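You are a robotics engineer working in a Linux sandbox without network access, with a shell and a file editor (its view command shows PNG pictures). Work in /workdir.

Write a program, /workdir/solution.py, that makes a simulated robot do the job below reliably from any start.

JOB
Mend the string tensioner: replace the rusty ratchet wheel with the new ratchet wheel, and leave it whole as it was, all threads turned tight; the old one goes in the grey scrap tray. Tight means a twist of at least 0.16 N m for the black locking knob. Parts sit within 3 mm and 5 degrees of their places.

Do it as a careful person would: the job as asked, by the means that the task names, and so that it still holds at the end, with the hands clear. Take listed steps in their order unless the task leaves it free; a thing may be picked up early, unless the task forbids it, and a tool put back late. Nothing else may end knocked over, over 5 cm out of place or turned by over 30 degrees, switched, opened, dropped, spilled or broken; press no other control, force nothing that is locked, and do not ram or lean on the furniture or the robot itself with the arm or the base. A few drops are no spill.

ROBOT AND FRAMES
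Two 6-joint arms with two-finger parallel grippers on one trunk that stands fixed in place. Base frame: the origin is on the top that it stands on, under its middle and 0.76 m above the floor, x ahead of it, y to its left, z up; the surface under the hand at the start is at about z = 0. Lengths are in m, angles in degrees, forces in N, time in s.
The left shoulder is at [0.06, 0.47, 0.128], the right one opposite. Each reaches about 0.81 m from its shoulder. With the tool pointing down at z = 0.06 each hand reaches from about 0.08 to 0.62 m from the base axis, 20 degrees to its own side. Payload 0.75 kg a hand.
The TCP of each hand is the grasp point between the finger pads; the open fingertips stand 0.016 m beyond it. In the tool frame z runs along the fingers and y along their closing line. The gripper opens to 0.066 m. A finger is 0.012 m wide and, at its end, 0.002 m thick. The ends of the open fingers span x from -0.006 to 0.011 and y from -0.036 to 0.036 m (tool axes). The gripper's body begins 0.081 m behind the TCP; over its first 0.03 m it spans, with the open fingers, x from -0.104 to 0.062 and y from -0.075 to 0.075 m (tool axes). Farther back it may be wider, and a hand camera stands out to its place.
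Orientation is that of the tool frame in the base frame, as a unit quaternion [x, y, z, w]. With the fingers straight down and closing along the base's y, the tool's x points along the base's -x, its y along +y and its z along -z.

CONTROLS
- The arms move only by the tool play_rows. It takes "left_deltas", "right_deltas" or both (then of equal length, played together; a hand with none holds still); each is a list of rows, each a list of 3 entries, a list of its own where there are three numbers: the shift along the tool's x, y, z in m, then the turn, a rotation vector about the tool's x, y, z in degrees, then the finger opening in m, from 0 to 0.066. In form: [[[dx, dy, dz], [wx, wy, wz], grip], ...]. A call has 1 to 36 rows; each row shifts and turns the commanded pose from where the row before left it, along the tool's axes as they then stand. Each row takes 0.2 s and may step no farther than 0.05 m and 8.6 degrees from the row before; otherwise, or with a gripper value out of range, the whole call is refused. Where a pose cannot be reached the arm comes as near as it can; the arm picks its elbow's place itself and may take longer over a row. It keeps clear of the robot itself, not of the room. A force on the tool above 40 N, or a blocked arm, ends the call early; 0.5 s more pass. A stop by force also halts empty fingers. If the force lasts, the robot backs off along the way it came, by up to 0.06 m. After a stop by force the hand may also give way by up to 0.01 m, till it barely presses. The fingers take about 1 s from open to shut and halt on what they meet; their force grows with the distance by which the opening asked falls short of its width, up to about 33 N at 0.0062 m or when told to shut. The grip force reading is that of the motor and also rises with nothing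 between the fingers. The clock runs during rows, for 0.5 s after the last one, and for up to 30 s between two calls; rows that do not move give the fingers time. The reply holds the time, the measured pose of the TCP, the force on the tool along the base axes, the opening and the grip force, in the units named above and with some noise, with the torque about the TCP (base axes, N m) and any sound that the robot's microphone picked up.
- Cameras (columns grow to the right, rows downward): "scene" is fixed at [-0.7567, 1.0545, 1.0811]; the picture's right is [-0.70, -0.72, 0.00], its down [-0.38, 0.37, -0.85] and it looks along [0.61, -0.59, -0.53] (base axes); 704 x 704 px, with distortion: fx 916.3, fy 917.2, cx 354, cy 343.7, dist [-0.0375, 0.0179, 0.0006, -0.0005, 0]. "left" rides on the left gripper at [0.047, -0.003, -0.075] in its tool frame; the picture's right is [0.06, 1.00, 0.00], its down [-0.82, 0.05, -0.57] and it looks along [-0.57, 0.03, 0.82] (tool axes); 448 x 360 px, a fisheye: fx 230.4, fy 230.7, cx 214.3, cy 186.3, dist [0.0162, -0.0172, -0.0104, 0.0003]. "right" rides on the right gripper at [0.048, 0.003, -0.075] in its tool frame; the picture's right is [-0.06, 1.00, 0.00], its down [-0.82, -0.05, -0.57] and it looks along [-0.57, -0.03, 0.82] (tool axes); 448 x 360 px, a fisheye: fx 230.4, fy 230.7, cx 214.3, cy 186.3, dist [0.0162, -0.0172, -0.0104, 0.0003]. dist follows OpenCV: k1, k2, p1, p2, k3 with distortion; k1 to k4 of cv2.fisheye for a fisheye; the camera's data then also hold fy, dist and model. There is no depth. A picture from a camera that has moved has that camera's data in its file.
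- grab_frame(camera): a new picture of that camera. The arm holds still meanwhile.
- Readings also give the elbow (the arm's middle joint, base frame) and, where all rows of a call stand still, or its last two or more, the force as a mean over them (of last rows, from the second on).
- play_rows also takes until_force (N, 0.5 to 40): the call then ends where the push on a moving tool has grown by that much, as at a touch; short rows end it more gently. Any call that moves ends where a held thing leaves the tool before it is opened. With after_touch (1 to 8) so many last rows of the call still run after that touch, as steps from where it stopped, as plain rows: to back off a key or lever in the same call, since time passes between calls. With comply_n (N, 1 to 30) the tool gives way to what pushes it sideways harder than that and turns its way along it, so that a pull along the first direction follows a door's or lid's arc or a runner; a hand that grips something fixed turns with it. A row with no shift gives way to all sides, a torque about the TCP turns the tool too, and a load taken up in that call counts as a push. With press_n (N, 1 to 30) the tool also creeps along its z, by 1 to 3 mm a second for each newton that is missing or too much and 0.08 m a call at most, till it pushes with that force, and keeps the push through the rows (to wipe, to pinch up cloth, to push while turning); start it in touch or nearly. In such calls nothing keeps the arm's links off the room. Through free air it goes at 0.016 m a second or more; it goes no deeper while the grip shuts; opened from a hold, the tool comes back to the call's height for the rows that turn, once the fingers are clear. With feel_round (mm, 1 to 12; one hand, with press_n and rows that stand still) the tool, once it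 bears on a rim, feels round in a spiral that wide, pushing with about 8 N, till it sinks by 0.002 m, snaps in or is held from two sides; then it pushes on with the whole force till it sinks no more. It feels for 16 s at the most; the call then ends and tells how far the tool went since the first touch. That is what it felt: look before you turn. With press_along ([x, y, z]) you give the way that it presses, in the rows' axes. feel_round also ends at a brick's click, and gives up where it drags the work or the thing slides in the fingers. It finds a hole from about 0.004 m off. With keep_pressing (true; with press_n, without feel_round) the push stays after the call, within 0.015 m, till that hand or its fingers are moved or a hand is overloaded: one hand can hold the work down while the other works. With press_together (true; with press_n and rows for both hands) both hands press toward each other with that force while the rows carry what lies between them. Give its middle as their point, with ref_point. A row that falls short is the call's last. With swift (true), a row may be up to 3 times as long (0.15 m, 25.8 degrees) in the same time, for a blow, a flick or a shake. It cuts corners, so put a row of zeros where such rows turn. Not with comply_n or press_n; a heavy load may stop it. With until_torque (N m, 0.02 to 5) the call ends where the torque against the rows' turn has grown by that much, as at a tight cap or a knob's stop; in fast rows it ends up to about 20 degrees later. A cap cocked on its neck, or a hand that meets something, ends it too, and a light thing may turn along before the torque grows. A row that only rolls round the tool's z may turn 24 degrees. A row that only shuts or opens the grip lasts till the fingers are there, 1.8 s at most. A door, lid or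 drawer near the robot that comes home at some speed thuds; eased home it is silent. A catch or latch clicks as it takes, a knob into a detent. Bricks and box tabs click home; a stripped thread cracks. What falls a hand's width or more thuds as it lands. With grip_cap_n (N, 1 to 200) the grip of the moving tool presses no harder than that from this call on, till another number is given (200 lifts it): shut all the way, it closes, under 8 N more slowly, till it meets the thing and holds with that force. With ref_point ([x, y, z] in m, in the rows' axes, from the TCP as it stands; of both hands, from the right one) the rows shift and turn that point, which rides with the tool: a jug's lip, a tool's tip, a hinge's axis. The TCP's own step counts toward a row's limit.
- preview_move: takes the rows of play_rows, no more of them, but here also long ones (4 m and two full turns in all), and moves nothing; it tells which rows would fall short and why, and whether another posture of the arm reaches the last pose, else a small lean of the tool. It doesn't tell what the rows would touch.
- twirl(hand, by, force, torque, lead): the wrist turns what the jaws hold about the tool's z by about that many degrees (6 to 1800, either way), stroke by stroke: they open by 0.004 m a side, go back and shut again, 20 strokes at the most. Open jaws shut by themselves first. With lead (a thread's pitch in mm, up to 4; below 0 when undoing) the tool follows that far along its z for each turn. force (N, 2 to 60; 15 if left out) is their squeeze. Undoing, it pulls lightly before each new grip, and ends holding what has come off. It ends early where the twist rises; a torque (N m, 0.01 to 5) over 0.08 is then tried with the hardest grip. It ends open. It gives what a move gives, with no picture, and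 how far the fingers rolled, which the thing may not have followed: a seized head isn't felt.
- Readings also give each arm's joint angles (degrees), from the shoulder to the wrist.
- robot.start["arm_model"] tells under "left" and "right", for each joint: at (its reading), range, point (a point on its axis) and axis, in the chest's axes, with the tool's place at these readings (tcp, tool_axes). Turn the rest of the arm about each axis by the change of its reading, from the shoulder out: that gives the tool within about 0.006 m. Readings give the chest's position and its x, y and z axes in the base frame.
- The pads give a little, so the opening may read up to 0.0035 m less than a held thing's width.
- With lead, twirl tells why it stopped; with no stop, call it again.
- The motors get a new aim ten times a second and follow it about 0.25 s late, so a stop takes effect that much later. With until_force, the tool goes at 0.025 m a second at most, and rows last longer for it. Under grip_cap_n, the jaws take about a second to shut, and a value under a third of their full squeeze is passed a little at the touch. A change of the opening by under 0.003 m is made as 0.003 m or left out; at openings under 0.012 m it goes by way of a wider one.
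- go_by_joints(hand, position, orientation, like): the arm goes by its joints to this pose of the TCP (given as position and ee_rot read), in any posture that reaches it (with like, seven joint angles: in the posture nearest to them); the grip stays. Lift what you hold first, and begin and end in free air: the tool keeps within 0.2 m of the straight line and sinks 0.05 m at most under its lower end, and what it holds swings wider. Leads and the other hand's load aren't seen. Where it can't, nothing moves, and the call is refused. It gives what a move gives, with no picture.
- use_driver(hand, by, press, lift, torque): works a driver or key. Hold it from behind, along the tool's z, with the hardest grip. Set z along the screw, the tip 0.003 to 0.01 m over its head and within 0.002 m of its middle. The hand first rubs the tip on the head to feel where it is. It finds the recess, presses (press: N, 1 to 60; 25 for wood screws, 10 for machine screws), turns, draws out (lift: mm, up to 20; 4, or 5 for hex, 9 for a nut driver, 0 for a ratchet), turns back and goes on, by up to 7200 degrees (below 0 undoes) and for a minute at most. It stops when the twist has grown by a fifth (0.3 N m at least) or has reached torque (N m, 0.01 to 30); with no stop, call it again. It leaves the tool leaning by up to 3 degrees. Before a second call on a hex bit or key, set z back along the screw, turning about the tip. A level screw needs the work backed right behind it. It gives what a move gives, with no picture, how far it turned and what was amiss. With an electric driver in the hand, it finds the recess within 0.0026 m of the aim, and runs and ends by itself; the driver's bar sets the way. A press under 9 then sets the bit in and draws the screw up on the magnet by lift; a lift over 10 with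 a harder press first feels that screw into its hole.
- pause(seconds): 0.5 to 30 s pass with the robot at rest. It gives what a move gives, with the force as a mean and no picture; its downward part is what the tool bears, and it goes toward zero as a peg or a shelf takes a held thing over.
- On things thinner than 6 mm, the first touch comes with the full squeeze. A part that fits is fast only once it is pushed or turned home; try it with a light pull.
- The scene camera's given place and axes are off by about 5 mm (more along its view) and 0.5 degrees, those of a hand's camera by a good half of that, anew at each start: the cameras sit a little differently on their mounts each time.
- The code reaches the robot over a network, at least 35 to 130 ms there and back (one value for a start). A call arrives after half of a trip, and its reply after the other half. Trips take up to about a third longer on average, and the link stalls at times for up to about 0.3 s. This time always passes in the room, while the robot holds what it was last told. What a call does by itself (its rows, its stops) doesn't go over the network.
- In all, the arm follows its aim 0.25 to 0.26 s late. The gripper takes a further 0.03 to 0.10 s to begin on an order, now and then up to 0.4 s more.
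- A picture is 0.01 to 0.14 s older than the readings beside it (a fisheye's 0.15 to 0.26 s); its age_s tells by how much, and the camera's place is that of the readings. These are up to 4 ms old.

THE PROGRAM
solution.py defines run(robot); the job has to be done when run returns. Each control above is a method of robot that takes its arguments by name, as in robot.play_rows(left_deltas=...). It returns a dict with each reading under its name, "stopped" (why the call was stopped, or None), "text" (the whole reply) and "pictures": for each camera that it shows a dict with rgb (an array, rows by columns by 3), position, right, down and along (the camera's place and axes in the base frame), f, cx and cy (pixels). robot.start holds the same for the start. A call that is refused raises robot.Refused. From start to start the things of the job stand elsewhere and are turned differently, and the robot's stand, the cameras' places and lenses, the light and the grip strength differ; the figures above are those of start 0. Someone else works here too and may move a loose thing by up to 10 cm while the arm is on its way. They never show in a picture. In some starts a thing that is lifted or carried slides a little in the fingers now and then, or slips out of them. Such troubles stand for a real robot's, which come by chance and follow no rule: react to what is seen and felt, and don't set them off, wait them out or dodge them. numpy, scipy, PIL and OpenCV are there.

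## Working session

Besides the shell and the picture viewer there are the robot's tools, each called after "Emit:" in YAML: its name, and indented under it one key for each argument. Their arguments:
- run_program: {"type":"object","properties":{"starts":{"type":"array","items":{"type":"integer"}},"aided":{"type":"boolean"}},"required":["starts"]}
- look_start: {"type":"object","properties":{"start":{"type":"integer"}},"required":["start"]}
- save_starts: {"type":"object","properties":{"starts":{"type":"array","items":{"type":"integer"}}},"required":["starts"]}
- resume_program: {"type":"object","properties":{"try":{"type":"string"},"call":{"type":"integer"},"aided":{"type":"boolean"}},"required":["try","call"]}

Start 0 reads:
time: 0.0
left_position: [0.3964, 0.4711, 0.2809]
left_ee_rot: [0.002, 1.0, 0.001, -0.004]
left_wrist_force: [0.6, 0.2, 0.4]
left_ft_torque: [0.03, -0.02, 0.03]
left_gripper_width: 0.0659
left_grip_force: 0.0
left_joint angles: [-0.1, -3.2, 0.0, 83.6, -0.1, 100.1, -0.4]
left_elbow: [0.1031, 0.47, 0.431]
right_position: [0.3878, -0.4503, 0.2855]
right_ee_rot: [0.0, 1.0, -0.002, -0.003]
right_wrist_force: [0.3, 0.6, 0.4]
right_ft_torque: [0.02, -0.02, -0.01]
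right_gripper_width: 0.0659
right_grip_force: 0.0
right_joint angles: [3.6, -4.7, 0.0, 84.5, -0.2, 100.7, 3.5]
right_elbow: [0.095, -0.4679, 0.4319]
chest position: [-0.0001, 0.0, 0.1279]
chest axes: [[1.0, 0.0004, 0.0], [-0.0004, 1.0, 0.0], [0.0, 0.0, 1.0]]
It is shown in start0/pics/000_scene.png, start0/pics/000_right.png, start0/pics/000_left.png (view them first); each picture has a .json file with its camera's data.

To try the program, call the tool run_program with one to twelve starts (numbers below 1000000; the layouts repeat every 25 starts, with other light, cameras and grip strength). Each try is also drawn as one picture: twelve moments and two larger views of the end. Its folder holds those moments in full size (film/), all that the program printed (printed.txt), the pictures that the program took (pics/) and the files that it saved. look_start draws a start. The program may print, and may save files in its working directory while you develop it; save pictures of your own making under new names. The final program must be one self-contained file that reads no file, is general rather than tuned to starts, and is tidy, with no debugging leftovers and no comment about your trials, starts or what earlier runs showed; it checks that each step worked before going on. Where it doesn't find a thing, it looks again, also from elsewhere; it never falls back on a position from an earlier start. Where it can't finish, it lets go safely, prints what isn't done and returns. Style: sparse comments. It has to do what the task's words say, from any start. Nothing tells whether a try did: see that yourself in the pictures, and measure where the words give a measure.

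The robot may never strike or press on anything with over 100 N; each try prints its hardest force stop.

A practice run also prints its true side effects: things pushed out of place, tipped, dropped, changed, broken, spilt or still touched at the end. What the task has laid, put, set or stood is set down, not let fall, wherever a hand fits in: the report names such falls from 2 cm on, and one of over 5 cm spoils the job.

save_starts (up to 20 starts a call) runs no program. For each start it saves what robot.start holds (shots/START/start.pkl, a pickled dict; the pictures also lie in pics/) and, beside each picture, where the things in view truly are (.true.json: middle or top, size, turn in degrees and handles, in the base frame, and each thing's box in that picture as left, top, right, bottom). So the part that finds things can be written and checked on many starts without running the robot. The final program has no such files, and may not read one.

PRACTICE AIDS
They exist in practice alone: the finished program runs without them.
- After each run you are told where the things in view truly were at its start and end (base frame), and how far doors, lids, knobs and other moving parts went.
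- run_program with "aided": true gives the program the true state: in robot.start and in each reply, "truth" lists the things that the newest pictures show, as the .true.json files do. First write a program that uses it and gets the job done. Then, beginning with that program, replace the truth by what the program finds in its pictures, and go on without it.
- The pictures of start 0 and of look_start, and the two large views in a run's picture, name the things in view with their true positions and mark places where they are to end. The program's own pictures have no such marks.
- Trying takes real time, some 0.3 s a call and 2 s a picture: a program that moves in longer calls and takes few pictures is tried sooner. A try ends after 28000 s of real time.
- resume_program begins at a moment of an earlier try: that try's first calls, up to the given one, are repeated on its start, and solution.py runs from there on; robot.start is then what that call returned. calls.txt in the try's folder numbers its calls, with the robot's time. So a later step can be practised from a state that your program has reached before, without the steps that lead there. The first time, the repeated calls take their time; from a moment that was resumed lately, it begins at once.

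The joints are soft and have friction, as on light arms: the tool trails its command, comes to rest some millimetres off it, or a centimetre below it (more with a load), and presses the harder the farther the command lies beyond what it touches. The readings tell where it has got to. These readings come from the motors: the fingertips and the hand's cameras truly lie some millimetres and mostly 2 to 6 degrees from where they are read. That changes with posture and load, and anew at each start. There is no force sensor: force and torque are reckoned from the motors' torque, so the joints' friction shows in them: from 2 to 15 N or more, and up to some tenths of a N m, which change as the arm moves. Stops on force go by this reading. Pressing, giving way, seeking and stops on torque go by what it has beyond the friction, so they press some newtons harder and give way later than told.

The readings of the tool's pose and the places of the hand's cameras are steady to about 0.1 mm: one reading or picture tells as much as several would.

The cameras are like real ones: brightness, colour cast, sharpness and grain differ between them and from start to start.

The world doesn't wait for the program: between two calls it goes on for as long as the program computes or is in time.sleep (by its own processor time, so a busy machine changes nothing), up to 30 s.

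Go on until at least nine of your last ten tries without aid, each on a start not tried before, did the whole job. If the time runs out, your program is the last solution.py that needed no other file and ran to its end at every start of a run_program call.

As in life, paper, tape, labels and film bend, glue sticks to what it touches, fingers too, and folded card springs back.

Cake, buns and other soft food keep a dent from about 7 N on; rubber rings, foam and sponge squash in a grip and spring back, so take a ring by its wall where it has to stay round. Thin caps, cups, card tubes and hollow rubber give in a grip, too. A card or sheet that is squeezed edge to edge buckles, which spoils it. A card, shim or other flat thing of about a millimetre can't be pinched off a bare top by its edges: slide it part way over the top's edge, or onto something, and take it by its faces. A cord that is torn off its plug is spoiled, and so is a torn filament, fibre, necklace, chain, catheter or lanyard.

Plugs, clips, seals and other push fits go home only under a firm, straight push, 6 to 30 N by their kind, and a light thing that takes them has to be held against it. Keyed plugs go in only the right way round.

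```bash
cd /workdir; ls -laR . | head -50; cat start0/pics/*.json; nproc; free -g; python3 -c "import cv2, scipy, numpy; print(cv2.__version__, scipy.__version__, numpy.__version__)"; pip list 2>/dev/null
```

```text
.:
total 16
drwxr-xr-x  4 agent agent 4096 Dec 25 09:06 .
drwxr-xr-x 22 root  root  4096 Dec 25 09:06 ..
drwxr-xr-x  2 agent agent 4096 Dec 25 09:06 pics
drwxr-xr-x  3 agent agent 4096 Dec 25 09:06 start0

./pics:
total 8
drwxr-xr-x 2 agent agent 4096 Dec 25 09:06 .
drwxr-xr-x 4 agent agent 4096 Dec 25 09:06 ..

./start0:
total 12
drwxr-xr-x 3 agent agent 4096 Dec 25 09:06 .
drwxr-xr-x 4 agent agent 4096 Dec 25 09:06 ..
drwxr-xr-x 2 agent agent 4096 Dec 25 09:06 pics

./start0/pics:
total 1344
drwxr-xr-x 2 agent agent   4096 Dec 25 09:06 .
drwxr-xr-x 3 agent agent   4096 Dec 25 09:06 ..
-rw-r--r-- 1 agent agent    273 Jan  1  1970 000_left.json
-rw-r--r-- 1 agent agent 294425 Jan  1  1970 000_left.png
-rw-r--r-- 1 agent agent    277 Jan  1  1970 000_right.json
-rw-r--r-- 1 agent agent 308552 Jan  1  1970 000_right.png
-rw-r--r-- 1 agent agent    279 Jan  1  1970 000_scene.json
-rw-r--r-- 1 agent agent 747072 Jan  1  1970 000_scene.png
{"position": [0.3503, 0.4679, 0.357], "right": [-0.0571, 0.9984, 0.0025], "down": [0.822, 0.0455, 0.5676], "along": [0.5666, 0.0344, -0.8233], "f": 230.4, "cx": 214.3, "cy": 186.3, "fy": 230.7, "dist": [0.0162, -0.0172, -0.0104, 0.0003], "model": "fisheye", "age_s": 0.208}{"position": [0.3404, -0.4464, 0.3616], "right": [0.0585, 0.9983, -0.0047], "down": [0.8207, -0.0455, 0.5695], "along": [0.5683, -0.0372, -0.822], "f": 230.4, "cx": 214.3, "cy": 186.3, "fy": 230.7, "dist": [0.0162, -0.0172, -0.0104, 0.0003], "model": "fisheye", "age_s": 0.236}{"position": [-0.7567, 1.0545, 1.0811], "right": [-0.6952, -0.7189, 0.0], "down": [-0.3813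, 0.3687, -0.8477], "along": [0.6094, -0.5893, -0.5304], "f": 916.3, "cx": 354.0, "cy": 343.7, "fy": 917.2, "dist": [-0.0375, 0.0179, 0.0006, -0.0005, 0], "model": "radial", "age_s": 0.113}2
               total        used        free      shared  buff/cache   available
Mem:               3           0           3           0           0           3
Swap:              0           0           0
4.12.0 1.16.1 2.3.5
```

View /workdir/start0/pics/000_scene.png

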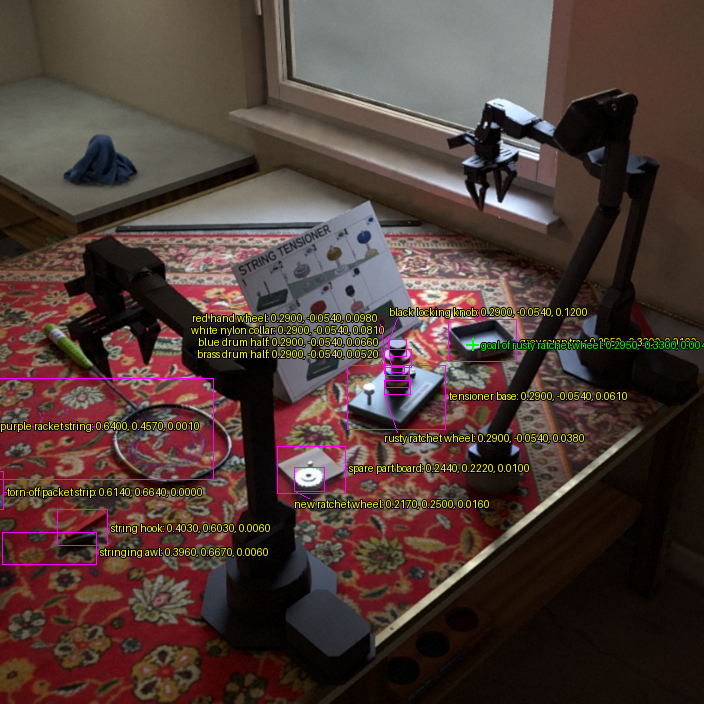

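View /workdir/start0/pics/000_right.png

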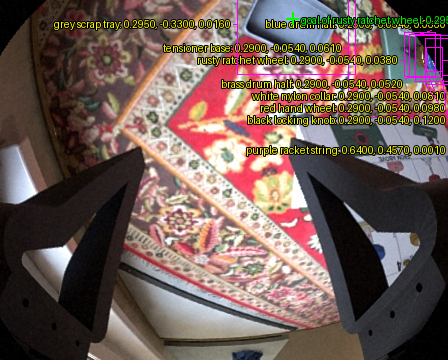

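View /workdir/start0/pics/000_left.png

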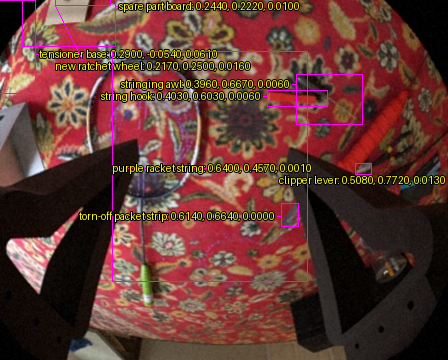

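Emit:
save_starts:
  starts: [0,1,2,3,4,5,6,7,8,9,10,11,12,13,14,15,16,17,18,19]

```text
shots/0: start.pkl, pics/000_scene.true.json, pics/000_right.true.json, pics/000_left.true.json
shots/1: start.pkl, pics/000_scene.true.json, pics/000_right.true.json, pics/000_left.true.json
shots/2: start.pkl, pics/000_scene.true.json, pics/000_right.true.json, pics/000_left.true.json
shots/3: start.pkl, pics/000_scene.true.json, pics/000_right.true.json, pics/000_left.true.json
shots/4: start.pkl, pics/000_scene.true.json, pics/000_right.true.json, pics/000_left.true.json
shots/5: start.pkl, pics/000_scene.true.json, pics/000_right.true.json, pics/000_left.true.json
shots/6: start.pkl, pics/000_scene.true.json, pics/000_right.true.json, pics/000_left.true.json
shots/7: start.pkl, pics/000_scene.true.json, pics/000_right.true.json, pics/000_left.true.json
shots/8: start.pkl, pics/000_scene.true.json, pics/000_right.true.json, pics/000_left.true.json
shots/9: start.pkl, pics/000_scene.true.json, pics/000_right.true.json, pics/000_left.true.json
shots/10: start.pkl, pics/000_scene.true.json, pics/000_right.true.json, pics/000_left.true.json
shots/11: start.pkl, pics/000_scene.true.json, pics/000_right.true.json, pics/000_left.true.json
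shots/12: start.pkl, pics/000_scene.true.json, pics/000_right.true.json, pics/000_left.true.json
shots/13: start.pkl, pics/000_scene.true.json, pics/000_right.true.json, pics/000_left.true.json
shots/14: start.pkl, pics/000_scene.true.json, pics/000_right.true.json, pics/000_left.true.json
shots/15: start.pkl, pics/000_scene.true.json, pics/000_right.true.json, pics/000_left.true.json
shots/16: start.pkl, pics/000_scene.true.json, pics/000_right.true.json, pics/000_left.true.json
shots/17: start.pkl, pics/000_scene.true.json, pics/000_right.true.json, pics/000_left.true.json
shots/18: start.pkl, pics/000_scene.true.json, pics/000_right.true.json, pics/000_left.true.json
shots/19: start.pkl, pics/000_scene.true.json, pics/000_right.true.json, pics/000_left.true.json
```

```bash
cd /workdir; ls shots/0 shots/0/pics; cat shots/0/pics/000_scene.true.json; python3 -c "
import pickle
s=pickle.load(open('shots/0/start.pkl','rb'))
for k,v in s.items():
    if k=='pictures':
        for c,p in v.items():
            print(c,{a:(b if a!='rgb' else b.shape) for a,b in p.items()})
    else: print(k,v)
"
```

```text
shots/0:
pics
start.pkl

shots/0/pics:
000_left.json
000_left.png
000_left.true.json
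000_right.json
000_right.png
000_right.true.json
000_scene.json
000_scene.png
000_scene.true.json
{"time_s": 0.0, "things": [{"name": "tensioner base", "centre": [0.29, -0.054, 0.061], "size": [0.19, 0.124, 0.121], "yaw": -76.0, "tilt": 0, "foot_top_z": [0.0, 0.121], "box": [347, 365, 445, 429]}, {"name": "new ratchet wheel", "centre": [0.217, 0.25, 0.016], "size": [0.052, 0.052, 0.015], "yaw": 8.0, "tilt": 0, "foot_top_z": [0.008, 0.023], "box": [294, 467, 324, 491]}, {"name": "brass drum half", "centre": [0.29, -0.054, 0.052], "size": [0.048, 0.048, 0.014], "yaw": -76.0, "tilt": 0, "foot_top_z": [0.045, 0.059], "box": [385, 375, 409, 387]}, {"name": "blue drum half", "centre": [0.29, -0.054, 0.066], "size": [0.048, 0.048, 0.014], "yaw": -76.0, "tilt": 0, "foot_top_z": [0.059, 0.073], "box": [385, 365, 409, 380]}, {"name": "white nylon collar", "centre": [0.29, -0.054, 0.081], "size": [0.026, 0.026, 0.016], "yaw": -76.0, "tilt": 0, "foot_top_z": [0.073, 0.089], "box": [391, 366, 404, 372]}, {"name": "red hand wheel", "centre": [0.29, -0.054, 0.098], "size": [0.052, 0.052, 0.018], "yaw": -76.0, "tilt": 0, "foot_top_z": [0.089, 0.107], "box": [384, 349, 411, 367]}, {"name": "black locking knob", "centre": [0.29, -0.054, 0.12], "size": [0.034, 0.034, 0.025], "yaw": -76.0, "tilt": 0, "foot_top_z": [0.108, 0.133], "box": [389, 339, 406, 356]}, {"name": "rusty ratchet wheel", "centre": [0.29, -0.054, 0.038], "size": [0.052, 0.052, 0.015], "yaw": -76.0, "tilt": 0, "foot_top_z": [0.03, 0.045], "box": [384, 380, 410, 394]}, {"name": "winder scrap", "top": [0.295, -0.33, 0.004], "size": [0.114, 0.094], "yaw": -114.0}, {"name": "string hook", "centre": [0.403, 0.603, 0.006], "size": [0.099, 0.015, 0.011], "yaw": 96.0, "tilt": 0, "foot_top_z": [0.0, 0.011], "box": [57, 509, 107, 545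]}, {"name": "stringing awl", "centre": [0.396, 0.667, 0.006], "size": [0.152, 0.013, 0.013], "yaw": 70.0, "tilt": 0, "foot_top_z": [0.0, 0.013], "box": [2, 532, 96, 564]}, {"name": "grey scrap tray", "centre": [0.295, -0.33, 0.016], "size": [0.12, 0.1, 0.032], "yaw": -114.0, "tilt": 0, "foot_top_z": [0.0, 0.032], "box": [448, 319, 516, 361]}, {"name": "purple racket string", "centre": [0.64, 0.457, 0.001], "corners": [[0.349, 0.369, 0.006], [0.631, 0.29, 0.001], [0.907, 0.623, 0.001], [0.626, 0.806, 0.0]], "top_z": 0.009, "box": [-11, 378, 213, 479]}, {"name": "spare part board", "centre": [0.244, 0.222, 0.01], "size": [0.09, 0.09, 0.02], "yaw": -98.0, "tilt": 0, "foot_top_z": [0.0, 0.02], "box": [277, 446, 345, 493]}, {"name": "torn-off packet strip", "centre": [0.614, 0.664, 0.0], "corners": [[0.56, 0.67, 0.0], [0.663, 0.64, 0.0], [0.669, 0.658, 0.0], [0.565, 0.688, 0.0]], "top_z": 0.0, "own_corners": [[0.663, 0.64, 0.0], [0.669, 0.658, 0.0], [0.565, 0.688, 0.0], [0.56, 0.67, 0.0]], "lies_open": 1.0, "box": [-11, 471, 3, 509]}, {"name": "clipper lever", "centre": [0.508, 0.772, 0.013], "moves": "turns", "axis": [0.95, 0.3, 0.0], "pivot": [0.502, 0.79, 0.008], "now": -0.0, "shut_open": [0.0, 16.0]}]}stopped None
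text time: 0.0
left_position: [0.3964, 0.4711, 0.2809]
left_ee_rot: [0.002, 1.0, 0.001, -0.004]
left_wrist_force: [0.6, 0.2, 0.4]
left_ft_torque: [0.03, -0.02, 0.03]
left_gripper_width: 0.0659
left_grip_force: 0.0
left_joint angles: [-0.1, -3.2, 0.0, 83.6, -0.1, 100.1, -0.4]
left_elbow: [0.1031, 0.47, 0.431]
right_position: [0.3878, -0.4503, 0.2855]
right_ee_rot: [0.0, 1.0, -0.002, -0.003]
right_wrist_force: [0.3, 0.6, 0.4]
right_ft_torque: [0.02, -0.02, -0.01]
right_gripper_width: 0.0659
right_grip_force: 0.0
right_joint angles: [3.6, -4.7, 0.0, 84.5, -0.2, 100.7, 3.5]
right_elbow: [0.095, -0.4679, 0.4319]
chest position: [-0.0001, 0.0, 0.1279]
chest axes: [[1.0, 0.0004, 0.0], [-0.0004, 1.0, 0.0], [0.0, 0.0, 1.0]]
time 0.0
left_position [0.3964, 0.4711, 0.2809]
left_ee_rot [0.002, 1.0, 0.001, -0.004]
left_wrist_force [0.6, 0.2, 0.4]
left_ft_torque [0.03, -0.02, 0.03]
left_gripper_width 0.0659
left_grip_force 0.0
left_joint angles [-0.1, -3.2, 0.0, 83.6, -0.1, 100.1, -0.4]
left_elbow [0.1031, 0.47, 0.431]
right_position [0.3878, -0.4503, 0.2855]
right_ee_rot [0.0, 1.0, -0.002, -0.003]
right_wrist_force [0.3, 0.6, 0.4]
right_ft_torque [0.02, -0.02, -0.01]
right_gripper_width 0.0659
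right_grip_force 0.0
right_joint angles [3.6, -4.7, 0.0, 84.5, -0.2, 100.7, 3.5]
right_elbow [0.095, -0.4679, 0.4319]
chest position [-0.0001, 0.0, 0.1279]
chest axes [[1.0, 0.0004, 0.0], [-0.0004, 1.0, 0.0], [0.0, 0.0, 1.0]]
scene {'position': array([-0.7567,  1.0545,  1.0811]), 'right': array([-0.6952, -0.7189,  0.    ]), 'down': array([-0.3813,  0.3687, -0.8477]), 'along': array([ 0.6094, -0.5893, -0.5304]), 'f': 916.3, 'cx': 354.0, 'cy': 343.7, 'fy': 917.2, 'dist': array([-0.0375,  0.0179,  0.0006, -0.0005,  0.    ]), 'model': 'radial', 'age_s': 0.113, 'rgb': (704, 704, 3)}
right {'position': array([ 0.3404, -0.4464,  0.3616]), 'right': array([ 0.0585,  0.9983, -0.0047]), 'down': array([ 0.8207, -0.0455,  0.5695]), 'along': array([ 0.5683, -0.0372, -0.822 ]), 'f': 230.4, 'cx': 214.3, 'cy': 186.3, 'fy': 230.7, 'dist': array([ 0.0162, -0.0172, -0.0104,  0.0003]), 'model': 'fisheye', 'age_s': 0.236, 'rgb': (360, 448, 3)}
left {'position': array([0.3503, 0.4679, 0.357 ]), 'right': array([-0.0571,  0.9984,  0.0025]), 'down': array([0.822 , 0.0455, 0.5676]), 'along': array([ 0.5666,  0.0344, -0.8233]), 'f': 230.4, 'cx': 214.3, 'cy': 186.3, 'fy': 230.7, 'dist': array([ 0.0162, -0.0172, -0.0104,  0.0003]), 'model': 'fisheye', 'age_s': 0.208, 'rgb': (360, 448, 3)}
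arm_model {'left': {'at': [-0.1, -3.18, 0.0, 83.64, -0.11, 100.11, -0.37], 'range': [[-175.0, 175.0], [-104.0, 70.0], [0.0, 0.0], [2.0, 178.0], [-175.0, 175.0], [-105.0, 126.0], [-175.0, 175.0]], 'point': [[0.06, 0.47, -0.048], [0.06, 0.47, 0.0], [0.06, 0.47, 0.0], [0.1028, 0.4701, 0.3029], [0.3, 0.4704, 0.336], [0.3987, 0.4706, 0.3526], [0.3976, 0.4708, 0.2478]], 'axis': [[0.0, 0.0, -1.0], [-0.0018, 1.0, 0.0], [0.0, 0.0, 0.0], [-0.0018, 1.0, 0.0], [-0.9862, -0.0018, -0.1657], [-0.0021, 1.0, 0.0018], [0.0101, -0.0018, 0.9999]], 'slides': [False, False, False, False, False, False, False], 'tcp': [0.3967, 0.471, 0.1529], 'tool_axes': [[-1.0, 0.0035, 0.0093], [0.0035, 1.0, 0.0018], [-0.0093, 0.0018, -1.0]]}, 'right': {'at': [3.57, -4.73, 0.0, 84.51, -0.22, 100.7, 3.46], 'range': [[-175.0, 175.0], [-104.0, 70.0], [0.0, 0.0], [2.0, 178.0], [-175.0, 175.0], [-105.0, 126.0], [-175.0, 175.0]], 'point': [[0.06, -0.47, -0.048], [0.06, -0.47, 0.0], [0.06, -0.47, 0.0], [0.0946, -0.4678, 0.3039], [0.291, -0.4556, 0.3394], [0.3892, -0.4495, 0.3571], [0.3884, -0.4499, 0.2524]], 'axis': [[0.0, 0.0, 1.0], [-0.0623, 0.9981, 0.0], [0.0, 0.0, 0.0], [-0.0623, 0.9981, 0.0], [0.9822, 0.0613, 0.1773], [-0.0616, 0.9981, -0.0037], [-0.0083, -0.0042, -1.0]], 'slides': [False, False, False, False, False, False, False], 'tcp': [0.3877, -0.4503, 0.1574], 'tool_axes': [[-1.0, -0.0005, 0.0075], [-0.0005, 1.0, -0.0042], [-0.0075, -0.0042, -1.0]]}}
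```

Emit:
save_starts:
  starts: [20,21,22,23,24,25,26,27,28,29,30,31,32,33,34,35,36,37,38,39]

```text
shots/20: start.pkl, pics/000_scene.true.json, pics/000_right.true.json, pics/000_left.true.json
shots/21: start.pkl, pics/000_scene.true.json, pics/000_right.true.json, pics/000_left.true.json
shots/22: start.pkl, pics/000_scene.true.json, pics/000_right.true.json, pics/000_left.true.json
shots/23: start.pkl, pics/000_scene.true.json, pics/000_right.true.json, pics/000_left.true.json
shots/24: start.pkl, pics/000_scene.true.json, pics/000_right.true.json, pics/000_left.true.json
shots/25: start.pkl, pics/000_scene.true.json, pics/000_right.true.json, pics/000_left.true.json
shots/26: start.pkl, pics/000_scene.true.json, pics/000_right.true.json, pics/000_left.true.json
shots/27: start.pkl, pics/000_scene.true.json, pics/000_right.true.json, pics/000_left.true.json
shots/28: start.pkl, pics/000_scene.true.json, pics/000_right.true.json, pics/000_left.true.json
shots/29: start.pkl, pics/000_scene.true.json, pics/000_right.true.json, pics/000_left.true.json
shots/30: start.pkl, pics/000_scene.true.json, pics/000_right.true.json, pics/000_left.true.json
shots/31: start.pkl, pics/000_scene.true.json, pics/000_right.true.json, pics/000_left.true.json
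shots/32: start.pkl, pics/000_scene.true.json, pics/000_right.true.json, pics/000_left.true.json
shots/33: start.pkl, pics/000_scene.true.json, pics/000_right.true.json, pics/000_left.true.json
shots/34: start.pkl, pics/000_scene.true.json, pics/000_right.true.json, pics/000_left.true.json
shots/35: start.pkl, pics/000_scene.true.json, pics/000_right.true.json, pics/000_left.true.json
shots/36: start.pkl, pics/000_scene.true.json, pics/000_right.true.json, pics/000_left.true.json
shots/37: start.pkl, pics/000_scene.true.json, pics/000_right.true.json, pics/000_left.true.json
shots/38: start.pkl, pics/000_scene.true.json, pics/000_right.true.json, pics/000_left.true.json
shots/39: start.pkl, pics/000_scene.true.json, pics/000_right.true.json, pics/000_left.true.json
```

```bash
cd /workdir; mkdir -p v; python3 -c "
import json
from PIL import Image
for s in range(40):
    t=json.load(open(f'shots/{s}/pics/000_scene.true.json'))['things']
    d={x['name']:x for x in t}
    print(s, end=' ')
    for n in ['tensioner base','new ratchet wheel','spare part board','grey scrap tray']:
        if n in d: print(n[:9], d[n]['centre'], d[n]['yaw'], end=' | ')
        else: print(n,'MISSING',end=' | ')
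    print()
    if s<25:
      print('     ',sorted([(x['foot_top_z'],x['size'][0],x['name']) for x in t if 'centre' in x and 'size' in x and abs(x['centre'][0]-d['tensioner base']['centre'][0])<0.01 and abs(x['centre'][1]-d['tensioner base']['centre'][1])<0.01]))
im=Image.open('shots/0/pics/000_scene.png').crop((220,190,540,510)).resize((1280,1280),Image.LANCZOS).save('v/a.png')
"
```

```text
0 tensioner [0.29, -0.054, 0.061] -76.0 | new ratch [0.217, 0.25, 0.016] 8.0 | spare par [0.244, 0.222, 0.01] -98.0 | grey scra [0.295, -0.33, 0.016] -114.0 | 
      [([0.0, 0.121], 0.19, 'tensioner base'), ([0.03, 0.045], 0.052, 'rusty ratchet wheel'), ([0.045, 0.059], 0.048, 'brass drum half'), ([0.059, 0.073], 0.048, 'blue drum half'), ([0.073, 0.089], 0.026, 'white nylon collar'), ([0.089, 0.107], 0.052, 'red hand wheel'), ([0.108, 0.133], 0.034, 'black locking knob')]
1 tensioner [0.191, -0.048, 0.061] -97.0 | new ratch [0.123, 0.212, 0.015] 118.0 | spare par [0.169, 0.207, 0.01] -67.0 | grey scra [0.219, -0.351, 0.016] -58.0 | 
      [([0.0, 0.121], 0.19, 'tensioner base'), ([0.03, 0.045], 0.052, 'rusty ratchet wheel'), ([0.045, 0.059], 0.048, 'brass drum half'), ([0.059, 0.073], 0.048, 'blue drum half'), ([0.073, 0.089], 0.026, 'white nylon collar'), ([0.089, 0.107], 0.052, 'red hand wheel'), ([0.108, 0.133], 0.034, 'black locking knob')]
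2 tensioner [0.2, -0.021, 0.061] -57.0 | new ratch [0.198, 0.234, 0.015] 53.0 | spare part board MISSING | grey scra [0.235, -0.272, 0.016] -56.0 | 
      [([0.0, 0.121], 0.19, 'tensioner base'), ([0.03, 0.045], 0.052, 'rusty ratchet wheel'), ([0.045, 0.059], 0.048, 'brass drum half'), ([0.059, 0.073], 0.048, 'blue drum half'), ([0.073, 0.089], 0.026, 'white nylon collar'), ([0.089, 0.107], 0.052, 'red hand wheel'), ([0.108, 0.133], 0.034, 'black locking knob')]
3 tensioner [0.178, 0.022, 0.061] -106.0 | new ratch [0.16, 0.214, 0.016] -70.0 | spare par [0.191, 0.208, 0.01] -94.0 | grey scra [0.264, -0.348, 0.016] -110.0 | 
      [([0.0, 0.121], 0.19, 'tensioner base'), ([0.03, 0.045], 0.052, 'rusty ratchet wheel'), ([0.045, 0.059], 0.048, 'brass drum half'), ([0.059, 0.073], 0.048, 'blue drum half'), ([0.073, 0.089], 0.026, 'white nylon collar'), ([0.089, 0.107], 0.052, 'red hand wheel'), ([0.108, 0.133], 0.034, 'black locking knob')]
4 tensioner [0.229, 0.041, 0.061] -119.0 | new ratch [0.297, 0.283, 0.015] 126.0 | spare par [0.255, 0.25, 0.01] -99.0 | grey scra [0.343, -0.312, 0.016] -93.0 | 
      [([0.0, 0.121], 0.19, 'tensioner base'), ([0.03, 0.045], 0.052, 'rusty ratchet wheel'), ([0.045, 0.059], 0.048, 'brass drum half'), ([0.059, 0.073], 0.048, 'blue drum half'), ([0.073, 0.089], 0.026, 'white nylon collar'), ([0.089, 0.107], 0.052, 'red hand wheel'), ([0.108, 0.133], 0.034, 'black locking knob')]
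5 tensioner [0.207, -0.035, 0.061] -145.0 | new ratch [0.206, 0.23, 0.015] -122.0 | spare par [0.261, 0.233, 0.01] -112.0 | grey scra [0.311, -0.327, 0.016] -86.0 | 
      [([0.0, 0.121], 0.19, 'tensioner base'), ([0.03, 0.045], 0.052, 'rusty ratchet wheel'), ([0.045, 0.059], 0.048, 'brass drum half'), ([0.059, 0.073], 0.048, 'blue drum half'), ([0.073, 0.089], 0.026, 'white nylon collar'), ([0.089, 0.107], 0.052, 'red hand wheel'), ([0.108, 0.133], 0.034, 'black locking knob')]
6 tensioner [0.164, -0.066, 0.061] -76.0 | new ratch [0.227, 0.272, 0.015] -77.0 | spare par [0.273, 0.267, 0.01] -67.0 | grey scra [0.305, -0.309, 0.016] -91.0 | 
      [([0.0, 0.121], 0.19, 'tensioner base'), ([0.03, 0.045], 0.052, 'rusty ratchet wheel'), ([0.045, 0.059], 0.048, 'brass drum half'), ([0.059, 0.073], 0.048, 'blue drum half'), ([0.073, 0.089], 0.026, 'white nylon collar'), ([0.089, 0.107], 0.052, 'red hand wheel'), ([0.108, 0.133], 0.034, 'black locking knob')]
7 tensioner [0.202, -0.097, 0.061] -101.0 | new ratch [0.241, 0.255, 0.016] -43.0 | spare par [0.212, 0.246, 0.01] -124.0 | grey scra [0.299, -0.337, 0.016] -63.0 | 
      [([0.0, 0.121], 0.19, 'tensioner base'), ([0.03, 0.045], 0.052, 'rusty ratchet wheel'), ([0.045, 0.059], 0.048, 'brass drum half'), ([0.059, 0.073], 0.048, 'blue drum half'), ([0.073, 0.089], 0.026, 'white nylon collar'), ([0.089, 0.107], 0.052, 'red hand wheel'), ([0.108, 0.133], 0.034, 'black locking knob')]
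8 tensioner [0.198, -0.083, 0.061] -38.0 | new ratch [0.17, 0.236, 0.014] 33.0 | spare part board MISSING | grey scra [0.196, -0.324, 0.016] -107.0 | 
      [([0.0, 0.121], 0.19, 'tensioner base'), ([0.03, 0.045], 0.052, 'rusty ratchet wheel'), ([0.045, 0.059], 0.048, 'brass drum half'), ([0.059, 0.073], 0.048, 'blue drum half'), ([0.073, 0.089], 0.026, 'white nylon collar'), ([0.089, 0.107], 0.052, 'red hand wheel'), ([0.108, 0.133], 0.034, 'black locking knob')]
9 tensioner [0.23, -0.052, 0.061] -63.0 | new ratch [0.218, 0.247, 0.015] 39.0 | spare par [0.256, 0.265, 0.01] -67.0 | grey scra [0.315, -0.302, 0.016] -78.0 | 
      [([0.0, 0.121], 0.19, 'tensioner base'), ([0.03, 0.045], 0.052, 'rusty ratchet wheel'), ([0.045, 0.059], 0.048, 'brass drum half'), ([0.059, 0.073], 0.048, 'blue drum half'), ([0.073, 0.089], 0.026, 'white nylon collar'), ([0.089, 0.107], 0.052, 'red hand wheel'), ([0.108, 0.133], 0.034, 'black locking knob')]
10 tensioner [0.25, -0.098, 0.061] -96.0 | new ratch [0.216, 0.254, 0.016] 103.0 | spare par [0.25, 0.234, 0.01] -75.0 | grey scra [0.3, -0.324, 0.016] -75.0 | 
      [([0.0, 0.121], 0.19, 'tensioner base'), ([0.03, 0.045], 0.052, 'rusty ratchet wheel'), ([0.045, 0.059], 0.048, 'brass drum half'), ([0.059, 0.073], 0.048, 'blue drum half'), ([0.073, 0.089], 0.026, 'white nylon collar'), ([0.089, 0.107], 0.052, 'red hand wheel'), ([0.108, 0.133], 0.034, 'black locking knob')]
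11 tensioner [0.246, -0.001, 0.061] -100.0 | new ratch [0.245, 0.28, 0.014] -2.0 | spare part board MISSING | grey scra [0.24, -0.3, 0.016] -77.0 | 
      [([0.0, 0.121], 0.19, 'tensioner base'), ([0.03, 0.045], 0.052, 'rusty ratchet wheel'), ([0.045, 0.059], 0.048, 'brass drum half'), ([0.059, 0.073], 0.048, 'blue drum half'), ([0.073, 0.089], 0.026, 'white nylon collar'), ([0.089, 0.107], 0.052, 'red hand wheel'), ([0.108, 0.133], 0.034, 'black locking knob')]
12 tensioner [0.195, -0.133, 0.061] -123.0 | new ratch [0.151, 0.239, 0.016] -132.0 | spare part board MISSING | grey scra [0.24, -0.352, 0.016] -77.0 | 
      [([0.0, 0.121], 0.19, 'tensioner base'), ([0.03, 0.045], 0.052, 'rusty ratchet wheel'), ([0.045, 0.059], 0.048, 'brass drum half'), ([0.059, 0.073], 0.048, 'blue drum half'), ([0.073, 0.089], 0.026, 'white nylon collar'), ([0.089, 0.107], 0.052, 'red hand wheel'), ([0.108, 0.133], 0.034, 'black locking knob')]
13 tensioner [0.195, -0.065, 0.061] -109.0 | new ratch [0.275, 0.186, 0.015] 0.0 | spare par [0.308, 0.154, 0.01] -81.0 | grey scra [0.367, -0.31, 0.016] -68.0 | 
      [([0.0, 0.121], 0.19, 'tensioner base'), ([0.03, 0.045], 0.052, 'rusty ratchet wheel'), ([0.045, 0.059], 0.048, 'brass drum half'), ([0.059, 0.073], 0.048, 'blue drum half'), ([0.073, 0.089], 0.026, 'white nylon collar'), ([0.089, 0.107], 0.052, 'red hand wheel'), ([0.108, 0.133], 0.034, 'black locking knob')]
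14 tensioner [0.233, 0.03, 0.061] -97.0 | new ratch [0.292, 0.231, 0.015] 58.0 | spare par [0.231, 0.243, 0.01] -55.0 | grey scra [0.292, -0.267, 0.016] -68.0 | 
      [([0.0, 0.121], 0.19, 'tensioner base'), ([0.03, 0.045], 0.052, 'rusty ratchet wheel'), ([0.045, 0.059], 0.048, 'brass drum half'), ([0.059, 0.073], 0.048, 'blue drum half'), ([0.073, 0.089], 0.026, 'white nylon collar'), ([0.089, 0.107], 0.052, 'red hand wheel'), ([0.108, 0.133], 0.034, 'black locking knob')]
15 tensioner [0.183, 0.042, 0.061] -101.0 | new ratch [0.143, 0.269, 0.013] 62.0 | spare part board MISSING | grey scra [0.157, -0.296, 0.016] -109.0 | 
      [([0.0, 0.121], 0.19, 'tensioner base'), ([0.03, 0.045], 0.052, 'rusty ratchet wheel'), ([0.045, 0.059], 0.048, 'brass drum half'), ([0.059, 0.073], 0.048, 'blue drum half'), ([0.073, 0.089], 0.026, 'white nylon collar'), ([0.089, 0.107], 0.052, 'red hand wheel'), ([0.108, 0.133], 0.034, 'black locking knob')]
16 tensioner [0.166, -0.082, 0.061] -118.0 | new ratch [0.238, 0.144, 0.016] -15.0 | spare part board MISSING | grey scra [0.231, -0.394, 0.016] -117.0 | 
      [([0.0, 0.121], 0.19, 'tensioner base'), ([0.03, 0.045], 0.052, 'rusty ratchet wheel'), ([0.045, 0.059], 0.048, 'brass drum half'), ([0.059, 0.073], 0.048, 'blue drum half'), ([0.073, 0.089], 0.026, 'white nylon collar'), ([0.089, 0.107], 0.052, 'red hand wheel'), ([0.108, 0.133], 0.034, 'black locking knob')]
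17 tensioner [0.306, -0.106, 0.061] -128.0 | new ratch [0.295, 0.156, 0.014] 71.0 | spare par [0.265, 0.198, 0.01] -63.0 | grey scra [0.334, -0.359, 0.016] -99.0 | 
      [([0.0, 0.121], 0.19, 'tensioner base'), ([0.03, 0.045], 0.052, 'rusty ratchet wheel'), ([0.045, 0.059], 0.048, 'brass drum half'), ([0.059, 0.073], 0.048, 'blue drum half'), ([0.073, 0.089], 0.026, 'white nylon collar'), ([0.089, 0.107], 0.052, 'red hand wheel'), ([0.108, 0.133], 0.034, 'black locking knob')]
18 tensioner [0.219, -0.142, 0.061] -87.0 | new ratch [0.286, 0.18, 0.015] 177.0 | spare par [0.252, 0.226, 0.01] -104.0 | grey scra [0.348, -0.333, 0.016] -83.0 | 
      [([0.0, 0.121], 0.19, 'tensioner base'), ([0.03, 0.045], 0.052, 'rusty ratchet wheel'), ([0.045, 0.059], 0.048, 'brass drum half'), ([0.059, 0.073], 0.048, 'blue drum half'), ([0.073, 0.089], 0.026, 'white nylon collar'), ([0.089, 0.107], 0.052, 'red hand wheel'), ([0.108, 0.133], 0.034, 'black locking knob')]
19 tensioner [0.237, 0.041, 0.061] -56.0 | new ratch [0.275, 0.28, 0.016] 35.0 | spare par [0.256, 0.247, 0.01] -90.0 | grey scra [0.293, -0.277, 0.016] -62.0 | 
      [([0.0, 0.121], 0.19, 'tensioner base'), ([0.03, 0.045], 0.052, 'rusty ratchet wheel'), ([0.045, 0.059], 0.048, 'brass drum half'), ([0.059, 0.073], 0.048, 'blue drum half'), ([0.073, 0.089], 0.026, 'white nylon collar'), ([0.089, 0.107], 0.052, 'red hand wheel'), ([0.108, 0.133], 0.034, 'black locking knob')]
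20 tensioner [0.219, -0.024, 0.061] -42.0 | new ratch [0.242, 0.274, 0.015] 38.0 | spare par [0.264, 0.231, 0.01] -87.0 | grey scra [0.32, -0.33, 0.016] -72.0 | 
      [([0.0, 0.121], 0.19, 'tensioner base'), ([0.03, 0.045], 0.052, 'rusty ratchet wheel'), ([0.045, 0.059], 0.048, 'brass drum half'), ([0.059, 0.073], 0.048, 'blue drum half'), ([0.073, 0.089], 0.026, 'white nylon collar'), ([0.089, 0.107], 0.052, 'red hand wheel'), ([0.108, 0.133], 0.034, 'black locking knob')]
21 tensioner [0.197, -0.03, 0.061] -113.0 | new ratch [0.208, 0.231, 0.015] -77.0 | spare par [0.23, 0.272, 0.01] -93.0 | grey scra [0.298, -0.289, 0.016] -68.0 | 
      [([0.0, 0.121], 0.19, 'tensioner base'), ([0.03, 0.045], 0.052, 'rusty ratchet wheel'), ([0.045, 0.059], 0.048, 'brass drum half'), ([0.059, 0.073], 0.048, 'blue drum half'), ([0.073, 0.089], 0.026, 'white nylon collar'), ([0.089, 0.107], 0.052, 'red hand wheel'), ([0.108, 0.133], 0.034, 'black locking knob')]
22 tensioner [0.148, -0.068, 0.061] -79.0 | new ratch [0.198, 0.281, 0.016] -96.0 | spare par [0.157, 0.276, 0.01] -71.0 | grey scra [0.215, -0.284, 0.016] -71.0 | 
      [([0.0, 0.121], 0.19, 'tensioner base'), ([0.03, 0.045], 0.052, 'rusty ratchet wheel'), ([0.045, 0.059], 0.048, 'brass drum half'), ([0.059, 0.073], 0.048, 'blue drum half'), ([0.073, 0.089], 0.026, 'white nylon collar'), ([0.089, 0.107], 0.052, 'red hand wheel'), ([0.108, 0.133], 0.034, 'black locking knob')]
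23 tensioner [0.244, -0.08, 0.061] -165.0 | new ratch [0.292, 0.233, 0.015] 13.0 | spare par [0.256, 0.262, 0.01] -83.0 | grey scra [0.312, -0.276, 0.016] -75.0 | 
      [([0.0, 0.121], 0.19, 'tensioner base'), ([0.03, 0.045], 0.052, 'rusty ratchet wheel'), ([0.045, 0.059], 0.048, 'brass drum half'), ([0.059, 0.073], 0.048, 'blue drum half'), ([0.073, 0.089], 0.026, 'white nylon collar'), ([0.089, 0.107], 0.052, 'red hand wheel'), ([0.108, 0.133], 0.034, 'black locking knob')]
24 tensioner [0.169, -0.111, 0.061] -83.0 | new ratch [0.223, 0.224, 0.016] -82.0 | spare par [0.223, 0.224, 0.01] -82.0 | grey scra [0.289, -0.325, 0.016] -80.0 | 
      [([0.0, 0.121], 0.19, 'tensioner base'), ([0.03, 0.045], 0.052, 'rusty ratchet wheel'), ([0.045, 0.059], 0.048, 'brass drum half'), ([0.059, 0.073], 0.048, 'blue drum half'), ([0.073, 0.089], 0.026, 'white nylon collar'), ([0.089, 0.107], 0.052, 'red hand wheel'), ([0.108, 0.133], 0.034, 'black locking knob')]
25 tensioner [0.29, -0.054, 0.061] -76.0 | new ratch [0.217, 0.25, 0.016] 8.0 | spare par [0.244, 0.222, 0.01] -98.0 | grey scra [0.295, -0.33, 0.016] -114.0 | 
26 tensioner [0.191, -0.048, 0.061] -97.0 | new ratch [0.123, 0.212, 0.015] 118.0 | spare par [0.169, 0.207, 0.01] -67.0 | grey scra [0.219, -0.351, 0.016] -58.0 | 
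27 tensioner [0.2, -0.021, 0.061] -57.0 | new ratch [0.198, 0.234, 0.015] 53.0 | spare par [0.141, 0.226, 0.01] -113.0 | grey scra [0.235, -0.272, 0.016] -56.0 | 
28 tensioner [0.178, 0.022, 0.061] -106.0 | new ratch [0.16, 0.214, 0.016] -70.0 | spare par [0.191, 0.208, 0.01] -94.0 | grey scra [0.264, -0.348, 0.016] -110.0 | 
29 tensioner [0.229, 0.041, 0.061] -119.0 | new ratch [0.297, 0.283, 0.015] 126.0 | spare par [0.255, 0.25, 0.01] -99.0 | grey scra [0.343, -0.312, 0.016] -93.0 | 
30 tensioner [0.207, -0.035, 0.061] -145.0 | new ratch [0.206, 0.229, 0.015] -122.0 | spare par [0.261, 0.233, 0.01] -112.0 | grey scra [0.311, -0.327, 0.016] -86.0 | 
31 tensioner [0.164, -0.066, 0.061] -76.0 | new ratch [0.227, 0.272, 0.015] -77.0 | spare par [0.273, 0.267, 0.01] -67.0 | grey scra [0.305, -0.309, 0.016] -91.0 | 
32 tensioner [0.202, -0.097, 0.061] -101.0 | new ratch [0.241, 0.255, 0.016] -43.0 | spare par [0.212, 0.246, 0.01] -124.0 | grey scra [0.299, -0.337, 0.016] -63.0 | 
33 tensioner [0.198, -0.083, 0.061] -38.0 | new ratch [0.17, 0.236, 0.014] 33.0 | spare part board MISSING | grey scra [0.196, -0.324, 0.016] -107.0 | 
34 tensioner [0.23, -0.052, 0.061] -63.0 | new ratch [0.218, 0.247, 0.015] 39.0 | spare par [0.256, 0.265, 0.01] -67.0 | grey scra [0.315, -0.302, 0.016] -78.0 | 
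35 tensioner [0.25, -0.098, 0.061] -96.0 | new ratch [0.216, 0.254, 0.016] 103.0 | spare par [0.25, 0.234, 0.01] -75.0 | grey scra [0.3, -0.324, 0.016] -75.0 | 
36 tensioner [0.246, -0.001, 0.061] -100.0 | new ratch [0.245, 0.28, 0.014] -2.0 | spare part board MISSING | grey scra [0.24, -0.3, 0.016] -77.0 | 
37 tensioner [0.195, -0.133, 0.061] -123.0 | new ratch [0.151, 0.239, 0.016] -132.0 | spare part board MISSING | grey scra [0.24, -0.352, 0.016] -77.0 | 
38 tensioner [0.195, -0.065, 0.061] -109.0 | new ratch [0.275, 0.186, 0.015] 0.0 | spare part board MISSING | grey scra [0.367, -0.31, 0.016] -68.0 | 
39 tensioner [0.233, 0.03, 0.061] -97.0 | new ratch [0.292, 0.231, 0.015] 58.0 | spare par [0.231, 0.243, 0.01] -55.0 | grey scra [0.292, -0.267, 0.016] -68.0 | 
```

View /workdir/v/a.png

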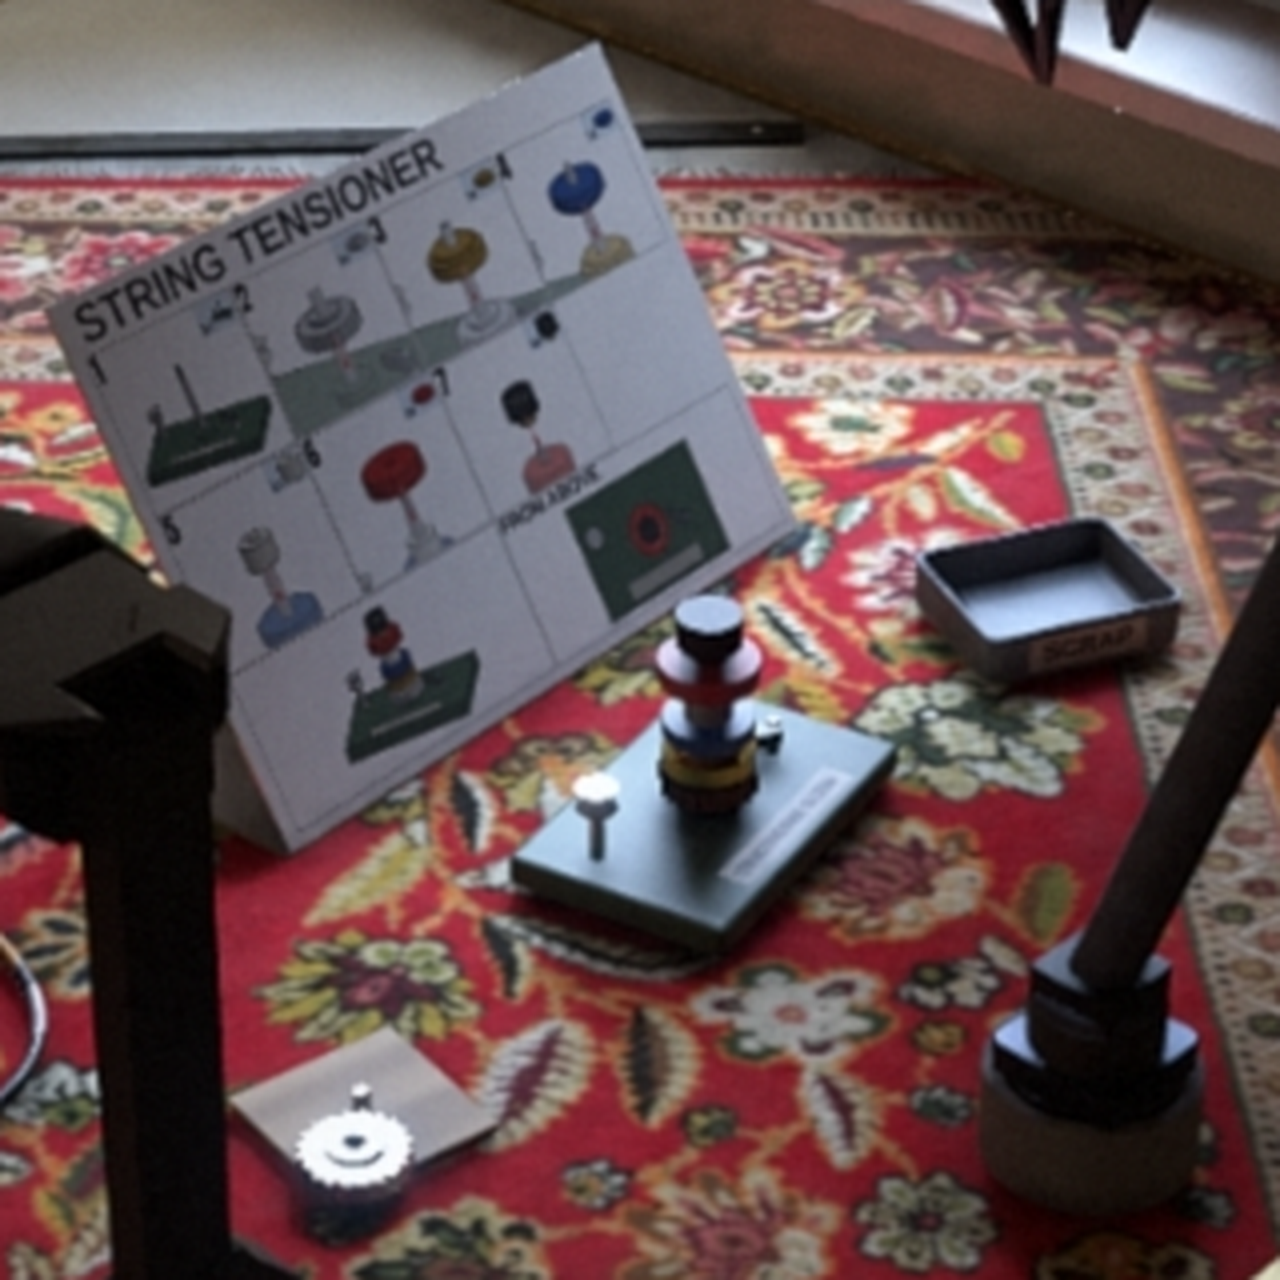

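```bash
cd /workdir; python3 -c "
from PIL import Image, ImageDraw
for k in range(4):
    W=Image.new('RGB',(1408,1408))
    for i in range(4):
        s=1+k*4+i
        im=Image.open(f'shots/{s}/pics/000_scene.png'); ImageDraw.Draw(im).text((5,5),str(s),fill='yellow')
        W.paste(im,((i%2)*704,(i//2)*704))
    W.save(f'v/m{k}.png')
"
```

```text
(no output)
```

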